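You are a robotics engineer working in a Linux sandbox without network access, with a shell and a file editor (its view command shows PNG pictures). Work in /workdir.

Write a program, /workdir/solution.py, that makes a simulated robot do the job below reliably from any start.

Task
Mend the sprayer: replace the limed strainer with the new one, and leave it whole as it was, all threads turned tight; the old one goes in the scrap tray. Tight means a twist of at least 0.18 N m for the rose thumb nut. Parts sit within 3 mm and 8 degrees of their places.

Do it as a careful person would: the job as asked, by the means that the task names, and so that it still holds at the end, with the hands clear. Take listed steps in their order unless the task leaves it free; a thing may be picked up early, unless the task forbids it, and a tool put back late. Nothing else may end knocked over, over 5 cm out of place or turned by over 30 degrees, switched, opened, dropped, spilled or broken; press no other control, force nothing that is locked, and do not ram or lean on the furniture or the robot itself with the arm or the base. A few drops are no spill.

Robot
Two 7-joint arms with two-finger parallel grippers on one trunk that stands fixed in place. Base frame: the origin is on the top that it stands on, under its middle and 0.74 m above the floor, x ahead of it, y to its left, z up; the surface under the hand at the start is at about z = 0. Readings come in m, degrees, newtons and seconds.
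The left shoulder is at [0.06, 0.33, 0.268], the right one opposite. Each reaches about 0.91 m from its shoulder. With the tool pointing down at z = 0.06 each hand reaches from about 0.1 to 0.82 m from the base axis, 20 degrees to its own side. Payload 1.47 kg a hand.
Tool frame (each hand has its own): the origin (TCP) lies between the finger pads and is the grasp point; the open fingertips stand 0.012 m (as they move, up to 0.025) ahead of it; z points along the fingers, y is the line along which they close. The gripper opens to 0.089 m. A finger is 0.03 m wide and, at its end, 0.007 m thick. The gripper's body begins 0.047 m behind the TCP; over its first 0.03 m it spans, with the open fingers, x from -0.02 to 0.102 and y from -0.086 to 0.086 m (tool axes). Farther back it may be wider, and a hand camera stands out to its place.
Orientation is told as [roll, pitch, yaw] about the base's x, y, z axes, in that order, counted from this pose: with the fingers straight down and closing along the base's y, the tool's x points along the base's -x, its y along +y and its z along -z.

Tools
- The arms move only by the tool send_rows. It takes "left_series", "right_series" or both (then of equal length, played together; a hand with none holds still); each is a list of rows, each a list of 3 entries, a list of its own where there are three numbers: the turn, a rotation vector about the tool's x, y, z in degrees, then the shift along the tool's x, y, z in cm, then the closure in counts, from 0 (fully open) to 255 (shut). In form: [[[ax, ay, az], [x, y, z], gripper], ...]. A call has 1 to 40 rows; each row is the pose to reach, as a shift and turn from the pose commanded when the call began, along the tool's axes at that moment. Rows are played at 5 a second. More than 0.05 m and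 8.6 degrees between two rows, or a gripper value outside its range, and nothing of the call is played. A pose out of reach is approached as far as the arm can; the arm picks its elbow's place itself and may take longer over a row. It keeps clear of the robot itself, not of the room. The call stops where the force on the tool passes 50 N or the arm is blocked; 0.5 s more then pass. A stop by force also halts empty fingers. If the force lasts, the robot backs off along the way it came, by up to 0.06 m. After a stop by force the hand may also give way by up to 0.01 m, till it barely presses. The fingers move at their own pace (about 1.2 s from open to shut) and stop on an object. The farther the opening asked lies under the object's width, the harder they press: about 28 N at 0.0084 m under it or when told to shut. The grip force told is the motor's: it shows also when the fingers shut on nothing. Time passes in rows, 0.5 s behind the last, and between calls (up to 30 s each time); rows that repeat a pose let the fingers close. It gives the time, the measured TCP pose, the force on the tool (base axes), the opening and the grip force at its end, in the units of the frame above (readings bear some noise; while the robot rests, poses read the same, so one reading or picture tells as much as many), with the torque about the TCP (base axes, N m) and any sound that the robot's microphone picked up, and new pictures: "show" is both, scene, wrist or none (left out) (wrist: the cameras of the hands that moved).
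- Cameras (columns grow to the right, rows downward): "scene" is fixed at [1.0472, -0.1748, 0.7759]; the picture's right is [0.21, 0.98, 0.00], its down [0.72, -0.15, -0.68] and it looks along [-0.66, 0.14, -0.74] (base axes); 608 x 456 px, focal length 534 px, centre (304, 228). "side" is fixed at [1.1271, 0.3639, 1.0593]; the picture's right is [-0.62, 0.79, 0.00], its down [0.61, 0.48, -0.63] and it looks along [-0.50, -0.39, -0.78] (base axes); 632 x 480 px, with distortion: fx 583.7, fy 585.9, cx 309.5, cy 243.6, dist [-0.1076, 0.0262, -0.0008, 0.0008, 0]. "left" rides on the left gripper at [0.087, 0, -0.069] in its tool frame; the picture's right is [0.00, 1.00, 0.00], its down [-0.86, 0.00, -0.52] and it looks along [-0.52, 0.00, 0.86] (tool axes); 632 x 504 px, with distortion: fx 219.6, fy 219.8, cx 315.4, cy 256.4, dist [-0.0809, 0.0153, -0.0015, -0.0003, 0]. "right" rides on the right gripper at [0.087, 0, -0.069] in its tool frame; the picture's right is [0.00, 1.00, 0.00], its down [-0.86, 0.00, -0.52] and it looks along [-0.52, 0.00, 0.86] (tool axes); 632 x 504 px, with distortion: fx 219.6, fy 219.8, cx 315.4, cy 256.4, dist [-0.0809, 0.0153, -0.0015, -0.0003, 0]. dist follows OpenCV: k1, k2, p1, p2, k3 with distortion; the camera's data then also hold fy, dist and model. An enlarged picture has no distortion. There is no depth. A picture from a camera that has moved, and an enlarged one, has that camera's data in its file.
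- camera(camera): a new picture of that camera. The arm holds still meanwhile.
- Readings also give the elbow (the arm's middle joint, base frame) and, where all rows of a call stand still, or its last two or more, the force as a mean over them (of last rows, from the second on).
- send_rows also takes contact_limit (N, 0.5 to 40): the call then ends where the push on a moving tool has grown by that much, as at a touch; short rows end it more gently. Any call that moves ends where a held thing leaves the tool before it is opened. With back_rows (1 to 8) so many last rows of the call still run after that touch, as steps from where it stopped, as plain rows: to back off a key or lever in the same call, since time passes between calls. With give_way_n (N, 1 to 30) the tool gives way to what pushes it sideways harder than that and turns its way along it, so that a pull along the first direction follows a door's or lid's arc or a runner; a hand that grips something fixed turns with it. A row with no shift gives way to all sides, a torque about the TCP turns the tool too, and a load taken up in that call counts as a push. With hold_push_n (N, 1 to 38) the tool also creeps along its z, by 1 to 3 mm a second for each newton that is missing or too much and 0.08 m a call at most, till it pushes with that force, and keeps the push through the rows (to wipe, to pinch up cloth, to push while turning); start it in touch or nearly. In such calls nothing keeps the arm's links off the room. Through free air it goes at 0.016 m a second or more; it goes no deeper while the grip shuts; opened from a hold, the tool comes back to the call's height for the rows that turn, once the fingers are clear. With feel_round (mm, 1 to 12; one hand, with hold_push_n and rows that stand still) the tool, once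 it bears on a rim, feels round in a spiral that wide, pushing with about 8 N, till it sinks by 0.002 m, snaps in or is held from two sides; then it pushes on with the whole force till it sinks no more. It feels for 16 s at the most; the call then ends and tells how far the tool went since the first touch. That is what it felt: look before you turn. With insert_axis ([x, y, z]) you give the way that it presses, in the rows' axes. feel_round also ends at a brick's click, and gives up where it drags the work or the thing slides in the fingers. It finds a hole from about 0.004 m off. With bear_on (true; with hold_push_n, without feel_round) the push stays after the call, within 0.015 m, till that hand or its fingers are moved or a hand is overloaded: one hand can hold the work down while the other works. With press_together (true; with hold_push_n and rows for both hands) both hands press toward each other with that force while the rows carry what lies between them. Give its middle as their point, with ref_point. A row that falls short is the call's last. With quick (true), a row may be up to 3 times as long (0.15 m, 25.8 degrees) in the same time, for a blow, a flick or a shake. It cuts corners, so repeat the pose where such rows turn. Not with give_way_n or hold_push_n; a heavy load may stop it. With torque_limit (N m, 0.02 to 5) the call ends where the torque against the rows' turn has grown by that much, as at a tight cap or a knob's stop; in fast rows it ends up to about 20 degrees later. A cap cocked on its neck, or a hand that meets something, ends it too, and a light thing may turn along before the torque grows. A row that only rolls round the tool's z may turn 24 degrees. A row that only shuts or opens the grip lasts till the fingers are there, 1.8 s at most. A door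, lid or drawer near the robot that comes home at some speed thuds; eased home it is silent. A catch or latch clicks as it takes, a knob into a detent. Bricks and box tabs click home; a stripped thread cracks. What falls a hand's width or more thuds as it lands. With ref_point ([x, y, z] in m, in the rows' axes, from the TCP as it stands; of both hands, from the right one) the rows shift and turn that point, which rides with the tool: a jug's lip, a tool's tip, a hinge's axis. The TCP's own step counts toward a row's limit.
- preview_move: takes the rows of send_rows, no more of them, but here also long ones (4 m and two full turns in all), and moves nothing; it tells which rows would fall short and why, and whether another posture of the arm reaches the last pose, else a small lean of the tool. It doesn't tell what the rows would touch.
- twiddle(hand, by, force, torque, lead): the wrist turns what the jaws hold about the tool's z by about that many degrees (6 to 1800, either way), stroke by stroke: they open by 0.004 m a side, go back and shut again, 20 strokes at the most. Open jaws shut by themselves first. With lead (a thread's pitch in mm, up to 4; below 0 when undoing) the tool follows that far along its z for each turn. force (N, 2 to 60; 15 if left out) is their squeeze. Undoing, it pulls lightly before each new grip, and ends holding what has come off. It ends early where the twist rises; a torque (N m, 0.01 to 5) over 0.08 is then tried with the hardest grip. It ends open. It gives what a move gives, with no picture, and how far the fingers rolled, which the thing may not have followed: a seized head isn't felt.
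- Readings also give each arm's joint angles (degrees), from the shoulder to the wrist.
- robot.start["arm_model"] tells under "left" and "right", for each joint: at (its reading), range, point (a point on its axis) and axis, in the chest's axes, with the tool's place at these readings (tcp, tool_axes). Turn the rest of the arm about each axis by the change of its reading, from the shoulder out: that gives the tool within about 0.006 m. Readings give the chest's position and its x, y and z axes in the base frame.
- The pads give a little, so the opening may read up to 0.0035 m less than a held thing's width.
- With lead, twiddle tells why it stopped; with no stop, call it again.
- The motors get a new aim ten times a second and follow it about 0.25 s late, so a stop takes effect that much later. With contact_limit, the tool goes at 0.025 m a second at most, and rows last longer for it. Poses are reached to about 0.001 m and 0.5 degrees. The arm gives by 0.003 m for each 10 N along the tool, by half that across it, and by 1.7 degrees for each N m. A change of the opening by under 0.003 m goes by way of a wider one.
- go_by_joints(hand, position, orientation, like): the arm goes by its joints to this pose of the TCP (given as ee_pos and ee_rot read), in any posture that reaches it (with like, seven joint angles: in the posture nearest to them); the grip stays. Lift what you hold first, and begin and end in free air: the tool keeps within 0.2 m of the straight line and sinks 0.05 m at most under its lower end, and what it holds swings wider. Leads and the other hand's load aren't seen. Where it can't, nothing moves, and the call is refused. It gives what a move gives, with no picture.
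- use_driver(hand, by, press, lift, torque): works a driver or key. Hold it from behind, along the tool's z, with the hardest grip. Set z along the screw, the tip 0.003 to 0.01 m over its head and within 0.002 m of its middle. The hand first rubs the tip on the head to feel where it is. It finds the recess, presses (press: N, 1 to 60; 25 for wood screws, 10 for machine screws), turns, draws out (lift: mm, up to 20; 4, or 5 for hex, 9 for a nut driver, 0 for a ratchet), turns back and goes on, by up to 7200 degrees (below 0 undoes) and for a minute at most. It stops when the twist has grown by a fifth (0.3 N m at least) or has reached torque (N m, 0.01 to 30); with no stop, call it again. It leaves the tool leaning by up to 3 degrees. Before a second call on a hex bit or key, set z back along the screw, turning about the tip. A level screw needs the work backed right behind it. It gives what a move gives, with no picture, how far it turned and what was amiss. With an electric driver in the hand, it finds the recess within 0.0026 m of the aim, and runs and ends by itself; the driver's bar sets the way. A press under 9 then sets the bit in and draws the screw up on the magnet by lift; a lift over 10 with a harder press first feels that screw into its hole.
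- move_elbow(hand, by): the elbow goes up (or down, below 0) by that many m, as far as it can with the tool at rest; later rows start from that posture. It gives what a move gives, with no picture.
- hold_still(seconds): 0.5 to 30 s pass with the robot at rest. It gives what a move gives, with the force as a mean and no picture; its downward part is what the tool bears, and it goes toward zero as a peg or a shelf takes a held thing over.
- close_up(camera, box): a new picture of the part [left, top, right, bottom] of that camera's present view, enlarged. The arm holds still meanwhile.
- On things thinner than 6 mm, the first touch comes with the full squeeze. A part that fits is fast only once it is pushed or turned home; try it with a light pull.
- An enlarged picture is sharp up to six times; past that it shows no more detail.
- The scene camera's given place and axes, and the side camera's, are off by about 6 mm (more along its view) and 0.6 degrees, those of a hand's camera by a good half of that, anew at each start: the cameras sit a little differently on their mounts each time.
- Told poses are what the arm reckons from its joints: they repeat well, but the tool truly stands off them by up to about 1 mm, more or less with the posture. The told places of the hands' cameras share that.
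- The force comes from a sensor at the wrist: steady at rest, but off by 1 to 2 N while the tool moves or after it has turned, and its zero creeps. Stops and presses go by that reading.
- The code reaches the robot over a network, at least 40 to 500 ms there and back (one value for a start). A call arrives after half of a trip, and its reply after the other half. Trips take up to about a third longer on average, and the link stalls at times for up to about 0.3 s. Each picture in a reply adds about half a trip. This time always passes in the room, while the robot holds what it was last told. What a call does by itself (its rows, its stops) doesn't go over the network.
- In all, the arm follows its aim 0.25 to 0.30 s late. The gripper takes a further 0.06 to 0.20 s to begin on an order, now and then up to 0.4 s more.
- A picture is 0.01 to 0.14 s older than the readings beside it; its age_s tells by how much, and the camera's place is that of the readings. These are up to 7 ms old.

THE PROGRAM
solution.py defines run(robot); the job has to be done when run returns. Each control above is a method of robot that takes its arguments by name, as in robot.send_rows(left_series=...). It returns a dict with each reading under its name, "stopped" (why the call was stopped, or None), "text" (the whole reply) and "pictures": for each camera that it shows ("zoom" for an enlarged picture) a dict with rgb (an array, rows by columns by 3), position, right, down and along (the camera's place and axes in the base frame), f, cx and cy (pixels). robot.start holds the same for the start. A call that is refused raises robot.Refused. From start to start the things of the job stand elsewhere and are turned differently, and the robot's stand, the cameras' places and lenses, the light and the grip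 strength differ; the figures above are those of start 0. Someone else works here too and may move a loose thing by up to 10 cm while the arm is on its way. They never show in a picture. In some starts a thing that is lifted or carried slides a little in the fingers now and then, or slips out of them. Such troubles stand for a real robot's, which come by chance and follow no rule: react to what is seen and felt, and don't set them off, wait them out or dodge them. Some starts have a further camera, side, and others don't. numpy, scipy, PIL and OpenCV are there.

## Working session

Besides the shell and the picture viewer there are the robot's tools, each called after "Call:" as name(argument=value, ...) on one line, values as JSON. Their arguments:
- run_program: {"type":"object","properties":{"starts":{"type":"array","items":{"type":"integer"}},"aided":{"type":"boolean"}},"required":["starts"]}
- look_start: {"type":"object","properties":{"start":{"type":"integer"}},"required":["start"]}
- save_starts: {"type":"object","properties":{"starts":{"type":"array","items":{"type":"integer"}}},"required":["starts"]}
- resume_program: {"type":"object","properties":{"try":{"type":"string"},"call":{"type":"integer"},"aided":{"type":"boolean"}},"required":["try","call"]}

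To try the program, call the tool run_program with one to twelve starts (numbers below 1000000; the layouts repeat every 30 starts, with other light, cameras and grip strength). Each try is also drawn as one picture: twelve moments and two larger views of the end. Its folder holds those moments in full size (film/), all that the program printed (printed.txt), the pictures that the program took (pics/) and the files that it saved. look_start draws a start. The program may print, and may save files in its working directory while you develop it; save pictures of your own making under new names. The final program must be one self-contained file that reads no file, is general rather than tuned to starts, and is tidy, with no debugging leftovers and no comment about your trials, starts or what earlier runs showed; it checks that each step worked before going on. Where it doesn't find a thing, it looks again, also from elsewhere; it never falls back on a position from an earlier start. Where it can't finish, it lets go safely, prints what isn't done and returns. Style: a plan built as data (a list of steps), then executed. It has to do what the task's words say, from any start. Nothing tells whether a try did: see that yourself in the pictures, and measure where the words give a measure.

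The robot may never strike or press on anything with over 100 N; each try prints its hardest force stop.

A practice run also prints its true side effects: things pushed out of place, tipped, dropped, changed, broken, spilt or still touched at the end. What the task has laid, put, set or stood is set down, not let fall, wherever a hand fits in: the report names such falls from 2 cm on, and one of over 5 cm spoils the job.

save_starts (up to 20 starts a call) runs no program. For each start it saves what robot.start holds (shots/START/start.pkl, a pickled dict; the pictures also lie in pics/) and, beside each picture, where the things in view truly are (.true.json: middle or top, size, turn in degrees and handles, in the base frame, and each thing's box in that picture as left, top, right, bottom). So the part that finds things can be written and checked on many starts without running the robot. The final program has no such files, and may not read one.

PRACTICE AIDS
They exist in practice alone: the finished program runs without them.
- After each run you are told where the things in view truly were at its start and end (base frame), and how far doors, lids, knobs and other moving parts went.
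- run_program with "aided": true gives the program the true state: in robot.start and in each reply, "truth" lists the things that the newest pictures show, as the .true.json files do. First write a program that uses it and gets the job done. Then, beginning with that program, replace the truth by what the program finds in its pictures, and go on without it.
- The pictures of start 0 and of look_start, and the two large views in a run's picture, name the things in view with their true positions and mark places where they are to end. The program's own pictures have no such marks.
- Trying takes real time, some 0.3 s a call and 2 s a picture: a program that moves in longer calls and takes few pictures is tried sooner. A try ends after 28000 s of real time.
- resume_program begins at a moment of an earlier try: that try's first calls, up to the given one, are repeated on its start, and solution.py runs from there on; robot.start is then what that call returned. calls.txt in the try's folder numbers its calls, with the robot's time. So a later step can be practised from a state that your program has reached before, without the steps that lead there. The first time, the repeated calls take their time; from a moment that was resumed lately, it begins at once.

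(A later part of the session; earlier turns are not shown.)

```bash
                    return True
        return False

    def spot_leaflet(self, views):
        place, agreement = find_leaflet(views, self.bench.stud)
        if agreement > 0.2:
            self.bench.leaflet = place
        return agreement > 0.2

    def spot_tray(self, views):
        for point, seen_by in sightings(views, "red", TRAY_HALF[1], 0.02, self.bench.leaflet)[:2]:
            place, agreement = fit_tray(seen_by, point)
            if agreement > 0.4:
                self.bench.tray = place
                return True
        return False

    def search(self, name, spot, near, views=None):
        """Looks for a thing, in the pictures at hand first, till spot finds it."""
        if not (views and spot(views)) and not any(spot(fresh) for fresh in self.fresh_views(near)):
            raise Setback(f"the {name} is nowhere to be seen")

    # getting ready

    def park_other_arm(self):
        for arm in self.arms.values():
            if arm is not self.arm:
                arm.park()

    def free_rolls(self, arm):
        """The longest run of roll angles at which a hand can hold the nut."""
        rolls = spread(ROLL_LIMIT, 15)
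        tools = [grasp_pose(NUT, self.bench.stud + (ROSE_TOP + NUT.foot) * UP,
                            arm.bearing(self.bench.stud) + roll, 0, ROSE_TOP) for roll in rolls]
        costs = arm.strain(tools, opening_for(NUT), fingers=False)
        runs = np.split(np.arange(len(rolls)), np.flatnonzero(np.isinf(costs)))
        best = max((run[np.isfinite(costs[run])] for run in runs), key=len)
        return rolls[best], costs[best]

    def choose_arm(self):
        """Takes the arm that works most easily at the stud and at the things found so far."""
        def cost(arm):
            rolls, costs = self.free_rolls(arm)
            if len(rolls) < 7:
                return 100 + flat_distance(self.bench.stud, arm.shoulder)
            total = 3 * costs.mean() - len(rolls) / 5 + 3 * abs(flat_distance(self.bench.stud, arm.shoulder) - 0.35)
            for pose in self.bench.loose.values():
                total += min([6] + [option[0] for option in self.grasps(arm, NEW, pose)])
            if self.bench.tray is not None:
                total += min(self.tray_tilt(arm)[1], 10)
            return total
        self.arm = min(self.arms.values(), key=cost)

    def survey(self):
        """Finds the sprayer, the leaflet, the tray and the new strainer, and picks the hand."""
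        views = self.overviews
        self.search("sprayer", self.spot_sprayer, np.array([0.35, 0, 0]), self.views_if_unmoved())
        self.arm = min(self.arms.values(), key=lambda arm: flat_distance(self.bench.stud, arm.shoulder))
        self.search("leaflet", self.spot_leaflet, self.bench.stud, views)
        self.search("scrap tray", self.spot_tray, self.bench.stud, views)
        self.search(NEW.name, lambda fresh: self.spot_part(fresh, NEW), self.bench.stud, self.views_if_unmoved())
        self.choose_arm()
        self.park_other_arm()

    def views_if_unmoved(self):
        """The first pictures, as long as the hands still are where they were taken."""
        return self.overviews if all(arm.reading is arm.robot.start for arm in self.arms.values()) else None

    def gauge(self):
        """Looks at the nut from all round, which tells both its place and the hand camera's."""
        arm, bench = self.arm, self.bench
        rolls, _ = self.free_rolls(arm)
        if len(rolls) < 5:
            raise Setback("the hand has no room to turn over the sprayer")
        self.rolls = (rolls[0], rolls[-1])
        self.eyes.mounts[arm.side] = np.zeros(6)
        rose, views, tops, wide = self.seated(ROSE), [], [], []
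        order = np.linspace(*self.rolls, 4)[::-1 if arm.present_stance[5] > 0 else 1]
        for roll, height in zip(order, (0.215, 0.165, 0.215, 0.165)):
            tool = Tool(bench.stud + height * UP, tool_axes(arm.bearing(bench.stud) + roll))
            if not arm.travel(tool, opening=FULL_OPENING):
                continue
            view = self.close_up(rose + 0.01 * UP, 0.048)
            sight = unit(rose - view.origin)
            fit = fit_part(view, ROSE, guesses_round(rose, UP, 0.03), [*np.eye(3)[:2], 3 * sight])
            nut = fit_upright(view, NUT, fit.pose.centre + (ROSE.waist + NUT.foot) * UP, 0.003)
            if fit.good and nut.good:
                views.append(view)
                tops.append(nut.pose.centre)
            if height > 0.2:
                wide.append(arm.robot.camera(camera=arm.side)["pictures"][arm.side])
        if len(views) < 3:
            raise Setback("the thumb nut is not seen clearly from above")
        mount, nut, misfit = solve_mount(views, tops, ROSE_TOP + NUT.foot)
        bench.stud = at_height(nut, 0)
        if misfit > 0.0008:
            raise Setback("the views of the thumb nut disagree")
        self.eyes.mounts[arm.side] = mount
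        wide = [self.eyes.view(arm.side, picture) for picture in wide]
        self.overviews = self.overviews + wide
        bench.handle, darkness = find_handle(wide + self.overviews, bench.stud)
        if darkness < 0.8:
            raise Setback("the sprayer's handle is not seen")

    # taking

    def grasps(self, arm, part, pose, floor=None, wanted_tilt=0):
        """The ways in which a hand can take a part, as (cost, yaw, tilt, tool), the best first."""
        on_stud = floor is not None
        floor = floor if on_stud else self.bench.floor(pose.centre, part.radius + 0.025)
        if abs(pose.axis[2]) > 0.9:
            yaws = arm.bearing(pose.centre) + spread(ROLL_LIMIT, 15)
        else:
            yaws = np.degrees(np.arctan2(pose.axis[1], pose.axis[0])) + np.array([0, 180])
        choices = list(product(yaws, TILTS))
        tools = [grasp_pose(part, pose.centre, yaw, tilt, floor) for yaw, tilt in choices]
        costs = np.max([arm.strain(poses, opening_for(part), part, fingers=not on_stud)
                        for poses in (tools, [tool.backed_off(HOVER) for tool in tools])], 0)
        costs += [abs(tilt - wanted_tilt) / 30 + 0.7 * (tilt != wanted_tilt)
                  + 5 * resting_tilt(lean_of(tool.axes.T @ pose.axis))[1] for (_, tilt), tool in zip(choices, tools)]
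        return [(costs[k], *choices[k], tools[k]) for k in np.argsort(costs)[:12] if np.isfinite(costs[k])]

    def hover_for(self, part, options, distance=HOVER):
        """Brings the open hand before the best grasp that it can get to; gives its yaw and tilt."""
        for _, yaw, tilt, tool in options:
            if self.arm.travel(tool.backed_off(distance), then=tool, opening=opening_for(part)):
                return yaw, tilt
        raise Setback(f"the hand cannot get at the {part.name}")

    def close_on(self, part, pose, tool):
        """From its place before a part, the hand goes in and grips it."""
        arm = self.arm
        distance = np.dot(tool.position - arm.aim.position, tool.axes[:, 2])
        arm.glide(tool.backed_off(distance))
        blocked = arm.feel(tool.position - arm.aim.position, 4, 0.022)
        if not blocked or np.linalg.norm(arm.tool.position - tool.position) < 0.003:
            arm.set_opening(2 * part.radius - FIRM)
        if not arm.grips(part):
            arm.set_opening(opening_for(part))
            arm.glide(tool.backed_off(distance))
            raise Setback(f"the fingers did not get hold of the {part.name}")
        self.note_load(part, pose)

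    def note_load(self, part, pose):
        tool = self.arm.tool
        self.arm.load = Load(part, Pose(tool.inward(pose.centre) * [1, 0, 1], unit(tool.axes.T @ pose.axis * [1, 0, 1])))

    def pick_up(self, part):
        """Takes a loose part from the bench, looking for it anew if it is not where it was."""
        bench = self.bench
        for _ in range(5):
            if part not in bench.loose:
                self.search(part.name, lambda views: self.spot_part(views, part), self.arm.aim.position)
            before = bench.loose[part]
            yaw, tilt = self.hover_for(part, self.grasps(self.arm, part, before))
            view = self.close_up(before.centre, part.radius + 0.028)
            fit = self.fit_resting(view, part, before.centre, 0.022)
            del bench.loose[part]
            if not fit.good:
                continue
            pose = fit.pose
            if flat_distance(pose.centre, before.centre) < 0.01 and angle_between(pose.axis, before.axis) < 15:
                yaw += swing(before.axis, pose.axis)[2]
                tool = grasp_pose(part, pose.centre, yaw, tilt, bench.floor(pose.centre, part.radius + 0.025))
                if np.isfinite(self.arm.strain([tool], opening_for(part))[0]):
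                    self.close_on(part, pose, tool)
                    self.arm.glide(self.arm.aim.shifted(0.03 * UP))
                    return
            bench.loose[part] = pose
        raise Setback(f"the {part.name} is not seen clearly")

    def is_on_stud(self, part):
        """Looks from above whether a part rests on the stud."""
        centre = self.seated(part)
        if flat_distance(self.arm.aim.position, centre) > 0.03 or self.arm.aim.position[2] > 0.2:
            self.hover_for(part, self.grasps(self.arm, part, Pose(centre, UP), part.seat), 0.06)
        view = self.close_up(centre + 0.008 * UP, part.radius + 0.018)
        fit = fit_upright(view, part, centre, 0.006)
        there = fit.good and flat_distance(fit.pose.centre, centre) < 0.0028
        if there and part is ROSE:
            tip = fit_upright(view, STUD, self.bench.stud + (STUD_TOP - STUD.waist) * UP, 0.002)
            if tip.good and flat_distance(tip.pose.centre, self.bench.stud) < 0.0015:
                self.bench.stud = at_height((tip.pose.centre + self.bench.stud) / 2, 0)
        return there

    def pull_off(self, part, tilt):
        """Lifts the rose or a strainer off the stud."""
        pose = Pose(self.seated(part), UP)
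        yaw, tilt = self.hover_for(part, self.grasps(self.arm, part, pose, part.seat, tilt), 0.06)
        fit = fit_upright(self.close_up(pose.centre, part.radius + 0.018), part, pose.centre, 0.004)
        if not fit.good:
            raise Setback(f"the {part.name} is not seen on the stud")
        self.close_on(part, fit.pose, grasp_pose(part, fit.pose.centre, yaw, tilt, part.seat))
        self.lift_clear()

    def lift_clear(self):
        """Raises the held part till its underside is over the stud's tip."""
        part = self.arm.load.part
        if self.arm.feel((STUD_TOP + 0.022 - self.load_height()) * UP, 10, 0.025):
            self.arm.release(opening_for(part))
            raise Setback(f"the {part.name} sticks on the stud")
        self.bench.on_stud.remove(part)

    def take(self, part, tilt=0):
        """Gets a part into the fingers from wherever it is."""
        if self.arm.load:
            return
        if part not in self.bench.on_stud:
            self.pick_up(part)
        elif part is NUT:
            self.undo_nut()
        else:
            self.pull_off(part, tilt)

    # holding

    def load_pose(self):
        tool, pose = self.arm.tool, self.arm.load.pose
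        return Pose(tool.outward(pose.centre), tool.axes @ pose.axis)

    def load_height(self):
        return self.load_pose().centre[2] - self.arm.load.part.foot

    def inspect_load(self):
        """Measures how the part sits in the fingers. Tells whether it could be made out."""
        part, tool, expected = self.arm.load.part, self.arm.tool, self.load_pose()
        x, y, z = tool.axes.T
        view = self.close_up(expected.centre, part.radius + 0.018)
        sight = unit(expected.centre - view.origin)
        moves = grid(spread(0.012, 0.002), spread(0.016, 0.002), spread(48, 8))
        guesses = np.hstack([expected.centre + moves[:, :2] @ [x, z],
                             rotation(np.outer(moves[:, 2], y)) @ expected.axis])
        fit = fit_part(view, part, guesses, [np.cross(sight, y), y, 3 * sight], y)
        unmoved = refine(view, part, expected, np.eye(3)[:2], ())
        if np.linalg.norm(unmoved.pose.centre - expected.centre) < 0.001 and unmoved.edge > 0.85 * fit.edge:
            fit = unmoved
        if fit.good:
            self.arm.load = Load(part, Pose(tool.inward(fit.pose.centre), tool.axes.T @ fit.pose.axis))
        return fit.good

    # setting down

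    def free_spots(self, part):
        """Bare places on the bench near the sprayer, as (cost, point), the handiest first."""
        bench = self.bench
        points = bench.stud + grid(spread(0.24, 0.02), spread(0.24, 0.02), [0.0])
        room = np.min([bench.distance(points + 0.01 * UP)] + [floor.beside(points) + 0.02 for floor in bench.floors()], 0)
        disc = np.concatenate([(part.radius + 0.02) * share * heading(np.arange(0, 360, 20)) for share in (0.3, 0.65, 1)])
        bare = np.zeros(len(points), bool)
        for view in self.overviews:
            pixels = view.project(points[:, None] + disc)
            _, saturation, value = (sample(layer, pixels) for layer in view.hsv)
            bare |= ((saturation.max(1) < 0.25) & (value.min(1) > np.maximum(0.7 * value.max(1), 0.15))
                     & ~behind_leaflet(bench.leaflet, view.origin, points))
        away = np.linalg.norm(points - bench.stud, axis=1)
        out = np.linalg.norm((points - self.arm.shoulder)[:, :2], axis=1)
        costs = (4 * away + 25 * np.maximum(part.radius + 0.075 - room, 0)
                 + 12 * np.maximum(np.abs(out - 0.44) - 0.17, 0))
        usable = np.flatnonzero(bare & (room > part.radius + 0.03) & (away < 0.25) & (out > 0.23) & (out < 0.68))
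        return [(costs[k], points[k]) for k in usable[np.argsort(costs[usable])[:25]]]

    def tray_spots(self):
        offsets = grid(spread(0.036, 0.018), spread(0.02, 0.02), [TRAY_FLOOR])
        return list(zip(8 * np.linalg.norm(offsets[:, :2], axis=1), placed(self.bench.tray, offsets)))

    def placings(self, arm, load, spots, tilt):
        """Poses in which a held part just touches down, as (cost, tool), the best first."""
        part, pose = load
        up = tool_axes(0.0, tilt)[2]
        upright = np.dot(up, pose.axis)
        below = max(part.foot * upright, -part.waist * upright) + part.radius * np.sqrt(max(1 - upright ** 2, 0))
        corners = grid([-PAD_WIDTH / 2, PAD_WIDTH / 2], [0.0], [fingertip(2 * part.radius)])
        below = max(below, ((pose.centre - corners) @ up).max())
        tools, costs = [], []
        for (cost, spot), roll in product(spots, spread(ROLL_LIMIT, 22.5)):
            axes = tool_axes(arm.bearing(spot) + roll, tilt)
            tools.append(Tool(spot + below * UP - axes @ pose.centre, axes))
            costs.append(cost + abs(tilt * np.sin(np.radians(roll))) / 100)
        if not tools:
            return []
        costs += np.max([arm.strain(poses, opening_for(part))
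                         for poses in (tools, [tool.shifted(HOVER * UP) for tool in tools])], 0)
        return [(costs[k], tools[k]) for k in np.argsort(costs)[:36:3] if np.isfinite(costs[k])]

    def tray_tilt(self, arm):
        """The tilt at which a hand best sets a strainer into the tray, and its cost."""
        def cost(tilt):
            centre = OLD.foot * UP
            tool = grasp_pose(OLD, centre, 0.0, tilt, 0.0)
            load = Load(OLD, Pose(tool.inward(centre), tool.axes.T @ UP))
            options = self.placings(arm, load, self.tray_spots(), tilt)
            return options[0][0] + abs(tilt) / 30 if options else np.inf

        best = (0, np.inf)
        for tilt in TILTS:
            if abs(tilt) / 30 < best[1]:
                best = min(best, (tilt, cost(tilt)), key=lambda option: option[1])
        return best

    def carry_over(self, options):
        """Carries the held part to just over the best of these poses that it can get to."""
        for _, tool in options:
            if self.arm.travel(tool.shifted(0.04 * UP), then=tool):
                return tool
        raise Setback(f"there is no place within reach for the {self.arm.load.part.name}")

    def set_down(self, tool):
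        """Lowers the held part till it stands, lets go and draws back."""
        arm, part = self.arm, self.arm.load.part
        if not arm.feel(tool.position + 0.014 * UP - arm.aim.position, 3, 0.025):
            arm.feel(-0.02 * UP, 3, 0.01)
        if arm.tool.position[2] > tool.position[2] + 0.016:
            arm.glide(tool.shifted(0.05 * UP))
            raise Setback(f"something is in the way under the {part.name}")
        pose = self.load_pose()
        arm.release(opening_for(part))
        self.bench.loose[part] = pose
        arm.glide(arm.aim.shifted(HOVER * unit(UP - arm.aim.axes[:, 2])))

    def put_on_bench(self):
        """Sets the held part on a bare place, as near to upright as the hand can turn it."""
        self.inspect_load()
        load = self.arm.load
        tilt, _ = resting_tilt(lean_of(load.pose.axis))
        self.set_down(self.carry_over(self.placings(self.arm, load, self.free_spots(load.part), tilt)))

    def confirm_resting(self, part):
        """Looks whether a part lies where it was set down."""
        near = self.bench.loose.pop(part).centre
        fit = self.fit_resting(self.close_up(near, part.radius + 0.028), part, near, 0.016)
        if fit.good:
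            self.bench.loose[part] = fit.pose
        else:
            self.search(part.name, lambda views: self.spot_part(views, part), near)

    def lay_aside(self, part):
        self.take(part)
        self.put_on_bench()
        self.confirm_resting(part)

    def tray_has_moved(self):
        """Looks at the tray again. Tells whether it is elsewhere than was thought."""
        before = self.bench.tray
        self.search("scrap tray", self.spot_tray, at_height(before, 0), [self.eyes.look(self.arm.side)])
        return flat_distance(before, self.bench.tray) > 0.008 or abs(wrap(2 * (before.yaw - self.bench.tray.yaw))) > 16

    def scrap(self, part):
        self.take(part, self.tray_tilt(self.arm)[0])
        self.inspect_load()
        for _ in range(4):
            tilts = (resting_tilt(lean_of(self.arm.load.pose.axis))[0], *TILTS)
            options = (self.placings(self.arm, self.arm.load, self.tray_spots(), tilt) for tilt in tilts)
            tool = self.carry_over(next(filter(None, options), []))
            if not self.tray_has_moved():
                break
        self.set_down(tool)
        self.confirm_resting(part)
        if not self.bench.in_tray(self.bench.loose[part].centre):
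            raise Setback(f"the {part.name} lies outside the tray")

    # putting together

    def take_upright(self, part):
        """Gets a part square into the fingers, setting it down and taking it anew as needed."""
        for _ in range(6):
            self.take(part)
            if self.sits_square():
                return
            self.put_on_bench()
        raise Setback(f"the {part.name} will not sit square in the fingers")

    def sits_square(self):
        part, pose = self.arm.load
        bite = fingertip(2 * part.radius) - pose.centre[2] + part.waist
        return abs(lean_of(pose.axis)) < 10 and abs(pose.centre[0]) < 0.009 and 0.005 < bite < part.height - 0.001

    def over_stud(self, axes):
        """The pose near these axes that holds the part upright just over the stud's tip."""
        part, pose = self.arm.load
        axes = rotation(swing(axes @ pose.axis, UP)) @ axes
        return Tool(self.bench.stud + (STUD_TOP + 0.02 + part.foot) * UP - axes @ pose.centre, axes)

    def carry_to_stud(self):
        arm, part = self.arm, self.arm.load.part
        tools = [self.over_stud(tool_axes(arm.bearing(self.bench.stud) + roll))
                 for roll in np.arange(self.rolls[0], self.rolls[1] + 1, 15)]
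        homes = [tool.shifted((part.seat - STUD_TOP - 0.02) * UP) for tool in tools]
        costs = arm.strain(homes, opening_for(part), fingers=False)
        if not any(arm.travel(tools[k], then=homes[k]) for k in np.argsort(costs)[:8] if np.isfinite(costs[k])):
            raise Setback(f"the {part.name} cannot be brought over the stud")

    def slide_on(self):
        """Lowers the held part over the stud, feeling for the hole if it meets the tip."""
        arm, part = self.arm, self.arm.load.part
        arm.glide(self.over_stud(arm.aim.axes).shifted(-0.008 * UP))
        for _ in range(3):
            arm.feel((part.seat - 0.004 - self.load_height()) * UP, 4, 0.012)
            if self.load_height() < part.seat + 0.002:
                break
            arm.play([arm.aim] * 2, hold_push_n=8, feel_round=3, insert_axis=(arm.aim.axes.T @ -UP).tolist())
        fit = refine(self.close_up(self.seated(part), part.radius + 0.018), part,
                     Pose(self.seated(part), UP), np.eye(3)[:2], arm.tool.axes[:, 1])
        return fit.good and flat_distance(fit.pose.centre, self.bench.stud) < 0.003

    def mount(self, part):
        """Puts a part on the stud."""
        arm = self.arm
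        if part in self.bench.on_stud:
            return
        self.take_upright(part)
        self.carry_to_stud()
        if not (self.inspect_load() and self.sits_square()):
            self.put_on_bench()
            raise Setback(f"the {part.name} shifted in the fingers")
        if not self.slide_on():
            arm.feel((STUD_TOP + 0.025 - self.load_height()) * UP, 12, 0.025)
            raise Setback(f"the {part.name} did not go down over the stud")
        arm.release(opening_for(part))
        self.bench.on_stud.append(part)
        arm.glide(arm.aim.shifted((0.168 - arm.aim.position[2]) * UP))
        if not self.is_on_stud(part):
            self.bench.on_stud.remove(part)
            raise Setback(f"the {part.name} is not seen in its place")

    # turning the nut

    def nut_height(self):
        """The height of the nut's underside on the stud, as the hand's camera sees it."""
        heights = np.arange(ROSE_TOP - 0.002, STUD_TOP + 0.002, 0.001)
        guesses = np.array([[*self.bench.stud[:2], height + NUT.foot, *UP] for height in heights])
        fit = fit_part(self.close_up(self.seated(NUT), 0.03), NUT, guesses, [UP, self.arm.tool.axes[:, 1]])
        if not fit.good:
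            raise Setback("the thumb nut is not seen on the stud")
        return fit.pose.centre[2] - NUT.foot

    def straddle_nut(self):
        """Brings the open fingers down on both sides of the nut; gives its height."""
        arm, stud = self.arm, self.bench.stud
        yaw = arm.bearing(stud) + np.clip(arm.present_stance[5], *self.rolls)
        if not arm.travel(Tool(stud + 0.165 * UP, tool_axes(yaw)), opening=opening_for(NUT)):
            raise Setback("the hand cannot get over the thumb nut")
        height = self.nut_height()
        tool = grasp_pose(NUT, stud + (height + NUT.foot) * UP, yaw, 0, ROSE_TOP)
        if arm.feel(tool.position - arm.aim.position, 4, 0.022):
            arm.glide(tool.backed_off(0.03))
            raise Setback("the fingers met something beside the thumb nut")
        return height

    def swing_back(self, roll):
        """Lets go of the nut and rolls the hand to where the next stroke begins."""
        self.arm.load = None
        self.arm.roll(roll - self.arm.present_stance[5], 2 * NUT.radius + 0.011)

    def stroke(self, angle, squeeze, pull=0.0, **limits):
        """Grips the nut and turns it, following its thread. Tells whether a limit ended that."""
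        ended = self.arm.roll(angle, 2 * NUT.radius - squeeze, PITCH * angle / 360 + pull, **limits)
        if not self.arm.grips(NUT):
            raise Setback("the fingers lost the thumb nut")
        return ended

    def undo_nut(self):
        """Turns the nut off, stroke by stroke, till a light pull takes it along."""
        arm, (low, high) = self.arm, self.rolls
        height = self.straddle_nut()
        for count in range(int(11 * 360 / (high - low))):
            self.swing_back(low)
            if count == 0:
                self.stroke(45, 2 * NUT.radius, step=5)
            self.stroke(high - arm.present_stance[5], FIRM)
            height = min(height + PITCH * (high - low) / 360, NUT.seat + 0.001)
            self.note_load(NUT, Pose(self.bench.stud + (height + NUT.foot) * UP, UP))
            rest = arm.aim
            if not arm.feel(0.005 * UP, 3, 0.006):
                self.lift_clear()
                return
            arm.play([rest])
        self.swing_back(high)
        raise Setback("the thumb nut does not come off")

    def tighten_nut(self):
        """Runs the nut down with a light grip, then turns it tight in small measured steps."""
        arm, (low, high) = self.arm, self.rolls
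        self.straddle_nut()
        for count in range(int(11 * 360 / (high - low))):
            self.swing_back(high)
            if self.stroke(low - high, LIGHT, -0.0008 * (count == 0), torque_limit=0.1):
                break
        self.swing_back(min(arm.present_stance[5] + 60, high))
        self.recentre()
        rest = arm.twist
        twists = [0.0]
        while max(twists) < TIGHT_AIM and len(twists) < 24:
            self.stroke(-3 if twists[-1] > 0.06 else -6, 2 * NUT.radius)
            twists.append(arm.twist - rest)
        arm.release(opening_for(NUT))
        arm.glide(arm.aim.shifted(0.03 * UP))
        if self.nut_height() > ROSE_TOP + 0.0015:
            raise Setback("the thumb nut is not down on the rose")
        if max(twists) < TIGHT + 0.03:
            raise Setback(f"the twist reached only {max(twists):.2f} N m")
        print(f"The thumb nut is down on the rose, turned to {max(twists):.2f} N m.")

    def recentre(self):
        """Sets the open hand square on the stud's axis again."""
        arm, stud = self.arm, self.bench.stud
        arm.glide(Tool(at_height(stud, arm.aim.position[2]), tool_axes(arm.bearing(stud) + arm.present_stance[5])))

    # ending

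    def withdraw(self):
        """Lifts the empty hand clear of the work."""
        stance = self.arm.present_stance
        stance[:5] = np.clip(stance[0], 0.25, 0.55), stance[1], 0.33, 0, 0
        if not self.arm.travel(self.arm.tool_at(stance)):
            self.arm.glide(self.arm.aim.shifted(0.04 * UP))

    def after_slip(self):
        """Opens the emptied fingers and sees whether the part came to rest on the stud."""
        arm, part = self.arm, self.arm.load.part
        near_stud = flat_distance(self.load_pose().centre, self.bench.stud) < 0.05
        arm.release(opening_for(part))
        if part in self.bench.on_stud:
            self.bench.on_stud.remove(part)
        arm.glide(arm.aim.shifted(np.clip(0.168 - arm.aim.position[2], 0, 0.07) * UP))
        if near_stud and self.is_on_stud(part):
            self.bench.on_stud.append(part)

    def let_go(self):
        """Sets down whatever is held, where it is if no better place can be reached."""
        if self.arm.load:
            try:
                self.put_on_bench()
            except Setback:
                if self.arm.load and self.arm.grips(self.arm.load.part):
                    self.arm.feel(-self.arm.aim.position[2] * UP, 3, 0.012)
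        self.arm.release(min(self.arm.width + 0.015, FULL_OPENING))


# ------------------------------------------------------------------- the plan

class Step(NamedTuple):
    what: str
    skill: Callable
    arguments: tuple = ()


PLAN = [
    Step("find the things on the bench", Job.survey),
    Step("measure the sprayer", Job.gauge),
    Step("undo the thumb nut and lay it aside", Job.lay_aside, (NUT,)),
    Step("lift the rose off and lay it aside", Job.lay_aside, (ROSE,)),
    Step("put the limed strainer in the scrap tray", Job.scrap, (OLD,)),
    Step("put the new strainer on the stud", Job.mount, (NEW,)),
    Step("put the rose back", Job.mount, (ROSE,)),
    Step("put the thumb nut back", Job.mount, (NUT,)),
    Step("turn the thumb nut tight", Job.tighten_nut),
    Step("take the hand clear", Job.withdraw),
]
ATTEMPTS = 5


def carry_out(step, job, troubles):
    """Tries a step till it works. Tells whether it did."""
    slipped = False
    for _ in range(ATTEMPTS):
        try:
            if slipped and job.arm.load:
                job.after_slip()
            step.skill(job, *step.arguments)
            return True
        except troubles as trouble:
            print(f"Setback while trying to {step.what}: {trouble}.")
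            slipped = isinstance(trouble, Slipped)
    return False


def run(robot):
    job, troubles = Job(robot), (Setback, robot.Refused)
    for index, step in enumerate(PLAN):
        if not carry_out(step, job, troubles):
            for ending in (Step("let go", Job.let_go), PLAN[-1]):
                carry_out(ending, job, troubles)
            print("Not done: " + "; ".join(rest.what for rest in PLAN[index:-1] or PLAN[-1:]) + ".")
            return
        print(f"Done: {step.what}.")
EOF
cat > dev/dbg.py <<'EOF'


# ---- development wrapper (not part of the final program)
import time as _time, pickle as _pickle, functools as _ft, traceback as _tb
np.set_printoptions(precision=4, suppress=True, linewidth=200)
_LOG=[]; _S={'n':0,'truth':None,'t':0}
def _log(*a):
    with open('log.txt','a') as f: print(f"[{_S['n']} {_S['t']}]",*a,file=f)
class _Proxy:
    def __init__(s,r): s._r=r; s.start=r.start; s.Refused=r.Refused
    def __getattr__(s,name):
        f=getattr(s._r,name)
        def call(**kw):
            try: rep=f(**kw)
            except Exception as e:
                _log('REFUSED',name,e); raise
            _S['n']+=1; _S['t']=rep.get('time',_S['t'])
            if name=='send_rows':
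                h='left' if 'left_series' in kw else 'right'
                extra=[l for l in rep['text'].split('\n') if not l.startswith(('left_','right_','left joints allow','right joints allow','chest','time'))]
                _log('  rows',h[0],len(kw[h+'_series']),{k:v for k,v in kw.items() if 'series' not in k and k!='insert_axis'} or '',rep[h+'_ee_pos'],rep[h+'_ee_rot'],'F',rep[h+'_force'],'Mz',rep[h+'_moment'][2],'w',rep[h+'_width'],rep[h+'_finger_force'],'q',[round(q) for q in rep[h+'_joint angles']],*extra)
            elif name=='preview_move' and 'every row' not in rep['text']: _log('  preview',rep['text'][-200:])
            if rep.get('truth'):
                tr={t['name']:(t['centre'],t.get('tilt')) for t in rep['truth'] if 'centre' in t}
                old=_S['truth'] or {}
                ch={k:v for k,v in tr.items() if old.get(k)!=v}
                if ch: _log('     TRUTH',ch)
                _S['truth']={**old,**tr}
            return rep
        return call
def _fmt(x):
    if isinstance(x,Part): return x.name
    if isinstance(x,Fit): return f"Fit({x.pose.centre} {x.pose.axis.round(2)} e={x.edge:.2f} c={x.colour:.2f})"
    if isinstance(x,View): return x.camera
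    if isinstance(x,(bool,np.bool_,float,int,str,type(None))): return str(round(x,4) if isinstance(x,float) else x)
    if isinstance(x,np.ndarray) and x.size<8: return str(x)
    if isinstance(x,tuple) and not isinstance(x,Tool): return '('+' '.join(_fmt(v) for v in x)+')'
    return ''
def _wrap(f,name):
    @_ft.wraps(f)
    def g(*a,**k):
        t=_time.process_time(); r=f(*a,**k)
        _log(name,*[_fmt(v) for v in a if isinstance(v,(Part,View))],'->',_fmt(r),(_fmt(a[0].arm.load.pose) if name=='inspect_load' else _fmt(a[0].bench.stud) if name in('gauge','is_on_stud') else a[0].arm.side if name=='choose_arm' else ''),f'{_time.process_time()-t:.1f}s'); return r
    return g
for _n in ('fit_part','find_leaflet','fit_tray','find_handle','solve_mount'): globals()[_n]=_wrap(globals()[_n],_n)
for _n in ('choose_arm','hover_for','inspect_load','is_on_stud','slide_on','nut_height','tray_tilt','tray_has_moved','fit_resting'):
    if hasattr(Job,_n): setattr(Job,_n,_wrap(getattr(Job,_n),_n))
_print=print
def print(*a,**k):
    if 'file' not in k: _log('###',*a)
    _print(*a,**k)
_carry=carry_out
def carry_out(step,job,troubles):
    r=_carry(step,job,troubles)
    with open('state.txt','a') as f:
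        b=job.bench; L=lambda v:None if v is None else np.asarray(v).tolist()
        _print(repr(dict(n=_S['n'],what=step.what,side=job.arm.side,stud=L(b.stud),handle=b.handle,leaflet=L(b.leaflet),tray=L(b.tray),on=[p.name for p in b.on_stud],loose={p.name:L(v) for p,v in b.loose.items()},mount=L(job.eyes.mounts[job.arm.side]),rolls=L(job.rolls),opening=job.arm.opening,gains={k:L(v) for k,v in job.eyes.gains.items()})),file=f)
    return r
_run=run
def run(robot):
    t=_time.process_time()
    _run(_Proxy(robot))
    print('cpu',round(_time.process_time()-t))
EOF
cat > build.sh <<'EOF'
#!/bin/bash
cd /workdir; cat src/[a-e]_*.py "$@" > solution.py; python3 -c "import ast;ast.parse(open('/workdir/solution.py').read())"; wc -l solution.py
EOF
chmod +x build.sh; ./build.sh dev/dbg.py
cat > dev/t_plan.py <<'EOF'
import sys,time,glob; sys.path.insert(0,'dev')
from common import load
exec(''.join(open(f).read() for f in sorted(glob.glob('src/[a-e]_*.py'))))
np.set_printoptions(precision=3,suppress=True)
class R: pass
for s in map(int,sys.argv[1:]):
    st,th=load(s); t=time.time(); r=R(); r.start=st
    j=Job(r); b=j.bench
    b.stud=at_height(th['spray rose']['centre'],0); b.handle=th['spray rose']['yaw']+90
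    G=th['gun scrap']; b.tray=Place(*G['top'][:2],G['yaw'])
    b.leaflet=find_leaflet(j.overviews,b.stud)[0]
    b.loose[NEW]=Pose(np.array(th['new strainer']['centre']),UP)
    t=time.time(); j.choose_arm(); t=time.time()-t
    b.on_stud=[]
    g=j.grasps(j.arm,NEW,b.loose[NEW]); rl=j.free_rolls(j.arm)[0]
    sp=j.free_spots(NUT); b.loose[NUT]=Pose(sp[0][1]+.01*UP,UP); sp2=j.free_spots(ROSE)
    go=j.grasps(j.arm,OLD,Pose(j.seated(OLD),UP),OLD.seat)
    P=Place(*b.stud[:2],b.handle)
    print(s,j.arm.side,'rolls',rl[[0,-1]],'new',np.round([g[0][0],wrap(g[0][1]-j.arm.bearing(b.loose[NEW].centre)),g[0][2]],1) if g else None,'old',np.round(go[0][:3:2],1) if go else None,'tray',np.round(j.tray_tilt(j.arm),1),'spots',len(sp),seen_from(P,sp[0][1])[:2],round(sp[0][0],1),len(sp2),seen_from(P,sp2[0][1])[:2],round(sp2[0][0],1),'t',round(t,1))
EOF
python3 dev/t_plan.py {0..19}
```

```text
1669 solution.py
0 right rolls [-135  135] new [  0.1 135.    0. ] old [0.1 0. ] tray [0.  0.8] spots 25 [-0.12  0.  ] 0.5 25 [ 0.   -0.16] 0.6 t 0.4
1 left rolls [-135  135] new [  2.7 -15.   42. ] old [0.1 0. ] tray [0.  0.3] spots 25 [ 0.   -0.14] 0.6 25 [ 0.12 -0.16] 0.8 t 0.2
2 right rolls [-135  135] new [  0.1 135.    0. ] old [0.1 0. ] tray [0.  0.5] spots 25 [ 0.   -0.14] 0.6 25 [-0.12 -0.12] 0.7 t 0.5
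3 left rolls [-135  135] new [   0.2 -105.     0. ] old [0.1 0. ] tray [0.  0.2] spots 25 [ 0.   -0.14] 0.6 25 [ 0.12 -0.18] 0.9 t 0.2
4 left rolls [-135  135] new [   0.1 -120.     0. ] old [0.1 0. ] tray [0.  0.2] spots 25 [-0.16  0.12] 0.8 11 [ 0.2  -0.14] 1.2 t 0.4
5 left rolls [-135  135] new [   0.1 -135.     0. ] old [0.1 0. ] tray [0.  0.3] spots 25 [ 0.12 -0.14] 0.7 25 [-0.1  -0.14] 1.2 t 0.2
6 left rolls [-135   60] new [   2.1 -120.   -15. ] old [0.9 0. ] tray [15.   1.5] spots 25 [-0.02  0.14] 0.6 25 [-0.1   0.22] 1.1 t 0.7
7 left rolls [-135  135] new [  0.3 -90.    0. ] old [0.1 0. ] tray [0.  0.3] spots 25 [ 0.   -0.14] 0.6 25 [ 0.12 -0.16] 0.8 t 0.2
8 right rolls [-135  135] new [  0.3 -75.    0. ] old [0. 0.] tray [0.  0.4] spots 25 [-0.113  0.085] 0.6 14 [-0.212  0.127] 1.3 t 0.5
9 right rolls [-135  135] new [   1. -105.    0.] old [0. 0.] tray [0.  0.9] spots 25 [-0.12  0.  ] 0.5 25 [-0.14  0.12] 0.7 t 0.7
10 left rolls [-135  135] new [   0.1 -135.     0. ] old [0.1 0. ] tray [0.  0.7] spots 25 [-0.12 -0.04] 0.5 25 [ 0.   -0.16] 0.6 t 0.4
11 left rolls [-135  135] new [   0.4 -105.     0. ] old [0.1 0. ] tray [0.  0.3] spots 25 [ 0.   -0.14] 0.6 25 [ 0.12 -0.16] 0.8 t 0.2
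12 right rolls [-135  135] new [  0.1 135.    0. ] old [0.1 0. ] tray [0.  0.5] spots 25 [ 0.   -0.14] 0.6 25 [-0.12 -0.12] 0.7 t 0.8
13 left rolls [-135  135] new [ 0.5 45.   0. ] old [0. 0.] tray [0.  1.1] spots 25 [-0.12  0.  ] 0.5 25 [ 0.04 -0.16] 0.7 t 0.9
14 right rolls [-135  135] new [   0.6 -135.     0. ] old [0.1 0. ] tray [0.  0.5] spots 25 [-0.12  0.  ] 0.5 25 [-0.18  0.12] 0.9 t 0.7
15 left rolls [-135  135] new [   1.8 -135.   -30. ] old [0. 0.] tray [0.  0.4] spots 25 [ 0.   -0.14] 0.6 25 [ 0.12 -0.16] 0.8 t 0.3
16 right rolls [-135  135] new [  0.1 135.    0. ] old [0.1 0. ] tray [30.   2.1] spots 25 [-0.12 -0.02] 0.5 25 [ 0.   -0.16] 0.6 t 1.3
17 left rolls [-135  135] new [ 0.8 90.   0. ] old [0.1 0. ] tray [0.  0.9] spots 25 [-0.156  0.071] 0.7 25 [-0.17  -0.057] 0.7 t 0.8
18 right rolls [-135  135] new [  0. 135.   0.] old [0. 0.] tray [0.  0.3] spots 25 [-0.12 -0.06] 0.5 25 [ 0.14 -0.16] 0.9 t 0.6
19 left rolls [-135  135] new [  0.1 -90.    0. ] old [0. 0.] tray [0.  1.1] spots 25 [-0.042 -0.127] 0.5 25 [-0.141 -0.198] 1.0 t 0.8
```

```bash
cd /workdir; ls; wc -l src/*.py; cat build.sh; cat src/a_head.py
```

```text
build.sh
dev
mont.py
pics
runs
shots
solution.py
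src
start0
  207 src/a_head.py
  351 src/b_vision.py
   87 src/c_bench.py
  276 src/d_arm.py
  685 src/e_job.py
 1606 total
#!/bin/bash
cd /workdir; cat src/[a-e]_*.py "$@" > solution.py; python3 -c "import ast;ast.parse(open('/workdir/solution.py').read())"; wc -l solution.py
"""Mend the sprayer: exchange its limed strainer for the new one.

A strainer, the rose and a thumb nut sit on one upright stud. One hand does
the whole job while the other is raised out of its way. Things are found by
their colour and then measured by fitting their outlines in enlarged pictures
of the hand's camera. PLAN, at the end of the file, lists the steps.

Lengths are in metres, angles in degrees, forces in N and twists in N m.
"""
from dataclasses import dataclass, field
from functools import cached_property
from itertools import product
from typing import Callable, NamedTuple

import cv2
import numpy as np
from scipy.spatial.transform import Rotation

UP = np.array([0.0, 0.0, 1.0])


class Setback(Exception):
    """A step did not work out; it may be tried again."""


# ------------------------------------------------------------------ the things

@dataclass(frozen=True)
class Part:
    """A round part. Depths count from its top face along its axis."""
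    name: str
    colour: str
    radius: float
    height: float
    bands: tuple            # depths of the edges that run round its wall
    top_rings: tuple        # (radius, depth) of the circles seen from above
    bottom_rings: tuple     # the same, seen from below
    seat: float = 0.0       # height of its underside when it rests on the stud
    bite: float = 0.0       # depth to which the fingertips reach

    @property
    def waist(self):
        """Depth of the middle of the wall: the point that a pose refers to."""
        return self.bands[-1] / 2

    @property
    def foot(self):
        """Distance from the waist to the underside."""
        return self.height - self.waist


def strainer(name, colour):
    return Part(name, colour, 0.012, 0.022, (0.0008, 0.004, 0.019, 0.022),
                ((0.0112, 0), (0.0045, 0), (0.00375, 0.0008)),
                ((0.0112, 0.022), (0.0045, 0.022), (0.00375, 0.0212)),
                seat=0.081, bite=0.018)


OLD = strainer("limed strainer", "beige")
NEW = strainer("new strainer", "green")
ROSE = Part("rose", "blue", 0.029, 0.033, (0.0008, 0.003, 0.033),
            ((0.0282, 0), (0.0048, 0), (0.004, 0.0008)),
            ((0.029, 0.033), (0.0265, 0.033)), seat=0.075, bite=0.024)
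NUT = Part("thumb nut", "brass", 0.0127, 0.016, (0.0008, 0.010),
           ((0.0121, 0), (0.0039, 0), (0.0033, 0.0006)),
           ((0.009, 0.016), (0.0039, 0.016), (0.0033, 0.0154)),
           seat=0.1145, bite=0.0125)
STUD = Part("stud", "brass", 0.0029, 0.011, (0.001, 0.011), ((0.002, 0),), ())

STUD_TOP = 0.121
ROSE_TOP = ROSE.seat + ROSE.height
PITCH = 0.001
PLATE_TOP = 0.006
TIGHT, TIGHT_AIM = 0.18, 0.28

TRAY_HALF, TRAY_TOP, TRAY_FLOOR = (0.065, 0.05), 0.028, 0.004

LEAFLET_WIDTH, LEAFLET_DEPTH, LEAFLET_TOP, LEAFLET_LEAN = 0.42, 0.193, 0.265, 0.135
LEAFLET_INK = np.array([[float(c) for c in row] for row in """
    .3332432223443323413323331.1
    12.......23.....2632....1342
    12.......12....13632....1572
    .....483...................2
    ...3398521...11..11..2441.12
    ..1555542....65..53..5662163
    ..587441.....32.263..5882462
    .35753.......223663...535662
    ...22.......2223631..2334422
    .........1..2333221..3333322
    14.....252........2334243331
    12.....352.....1..1..2332..1
    ...........141692.1..5763..1
    .....1.....47798531..5873..1
    ....55...1.3764541...5863..1
    ....11..431787441....5763..1
    ...133115335753......5663..1
    ...3334663..22....1..5663..1
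    ...4555642........1..3442111
    1111111111111111111111111111
    """.replace(".", "0").split()], np.float32)

# Hue range, then saturation range.
COLOURS = {
    "green": (100, 170, 0.35, 2.0),
    "blue": (203, 245, 0.48, 2.0),
    "red": (-20, 11, 0.45, 2.0),
    "brass": (29, 62, 0.42, 2.0),
    "beige": (28, 70, 0.15, 0.55),
}


class Pose(NamedTuple):
    """Where a part is: the middle of its wall and its axis, bottom to top."""
    centre: np.ndarray
    axis: np.ndarray


class Place(NamedTuple):
    """Where something stands on the bench, and how it is turned."""
    x: float
    y: float
    yaw: float


# ------------------------------------------------------------------- geometry

def unit(vectors):
    return vectors / np.maximum(np.linalg.norm(vectors, axis=-1, keepdims=True), 1e-9)


def wrap(angle):
    return (angle + 180) % 360 - 180


def angle_between(a, b):
    return float(np.degrees(np.arccos(np.clip(np.dot(a, b), -1, 1))))


def rotation(vector):
    return Rotation.from_rotvec(vector, degrees=True).as_matrix()


def rotation_vector(matrix):
    return Rotation.from_matrix(matrix).as_rotvec(degrees=True)


def swing(a, b):
    """Rotation vector of the least turn that takes direction a to b."""
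    return unit(np.cross(a, b)) * angle_between(a, b)


def heading(yaw):
    """Level unit vectors for one or many yaw angles."""
    yaw = np.radians(yaw)
    return np.stack([np.cos(yaw), np.sin(yaw), np.zeros_like(yaw)], -1)


def at_height(point, z):
    return np.array([point[0], point[1], z])


def flat_distance(a, b):
    return float(np.hypot(a[0] - b[0], a[1] - b[1]))


def placed(places, points):
    """Points of a thing's own frame in the base frame, for one or many places."""
    places, points = np.asarray(places, float), np.asarray(points, float)
    along = heading(places[..., 2])[..., None, :]
    origin = (places * [1, 1, 0])[..., None, :]
    return origin + points[:, :1] * along + points[:, 1:2] * np.cross(UP, along) + points[:, 2:] * UP


def seen_from(place, points):
    """Points of the base frame in a thing's own frame."""
    return (np.asarray(points) - at_height(place, 0)) @ rotation(UP * place.yaw)


def grid(*ranges):
    return np.stack(np.meshgrid(*ranges, indexing="ij"), -1).reshape(-1, len(ranges))


def spread(reach, step):
    """Evenly spaced values from -reach to reach, zero among them."""
    count = int(round(reach / step))
    return np.arange(-count, count + 1) * step


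def best_of(score, candidates, count):
    """The candidates with the highest scores, best first."""
    values = np.concatenate([score(candidates[i:i + 2000]) for i in range(0, len(candidates), 2000)])
    return candidates[np.argsort(-values)[:count]]


def climb(score, start, steps, halvings):
    """Pattern search for a nearby maximum; gives its place and its value."""
    moves = np.array(list(product((0, -1, 1), repeat=len(start))))
    best, steps = np.array(start, float), np.array(steps, float)
    for _ in range(40):
        values = score(best + moves * steps)
        choice = int(np.argmax(values))
        best += moves[choice] * steps
        if choice == 0:
            if halvings == 0:
                break
            steps, halvings = steps / 2, halvings - 1
    return best, float(values[choice])
```

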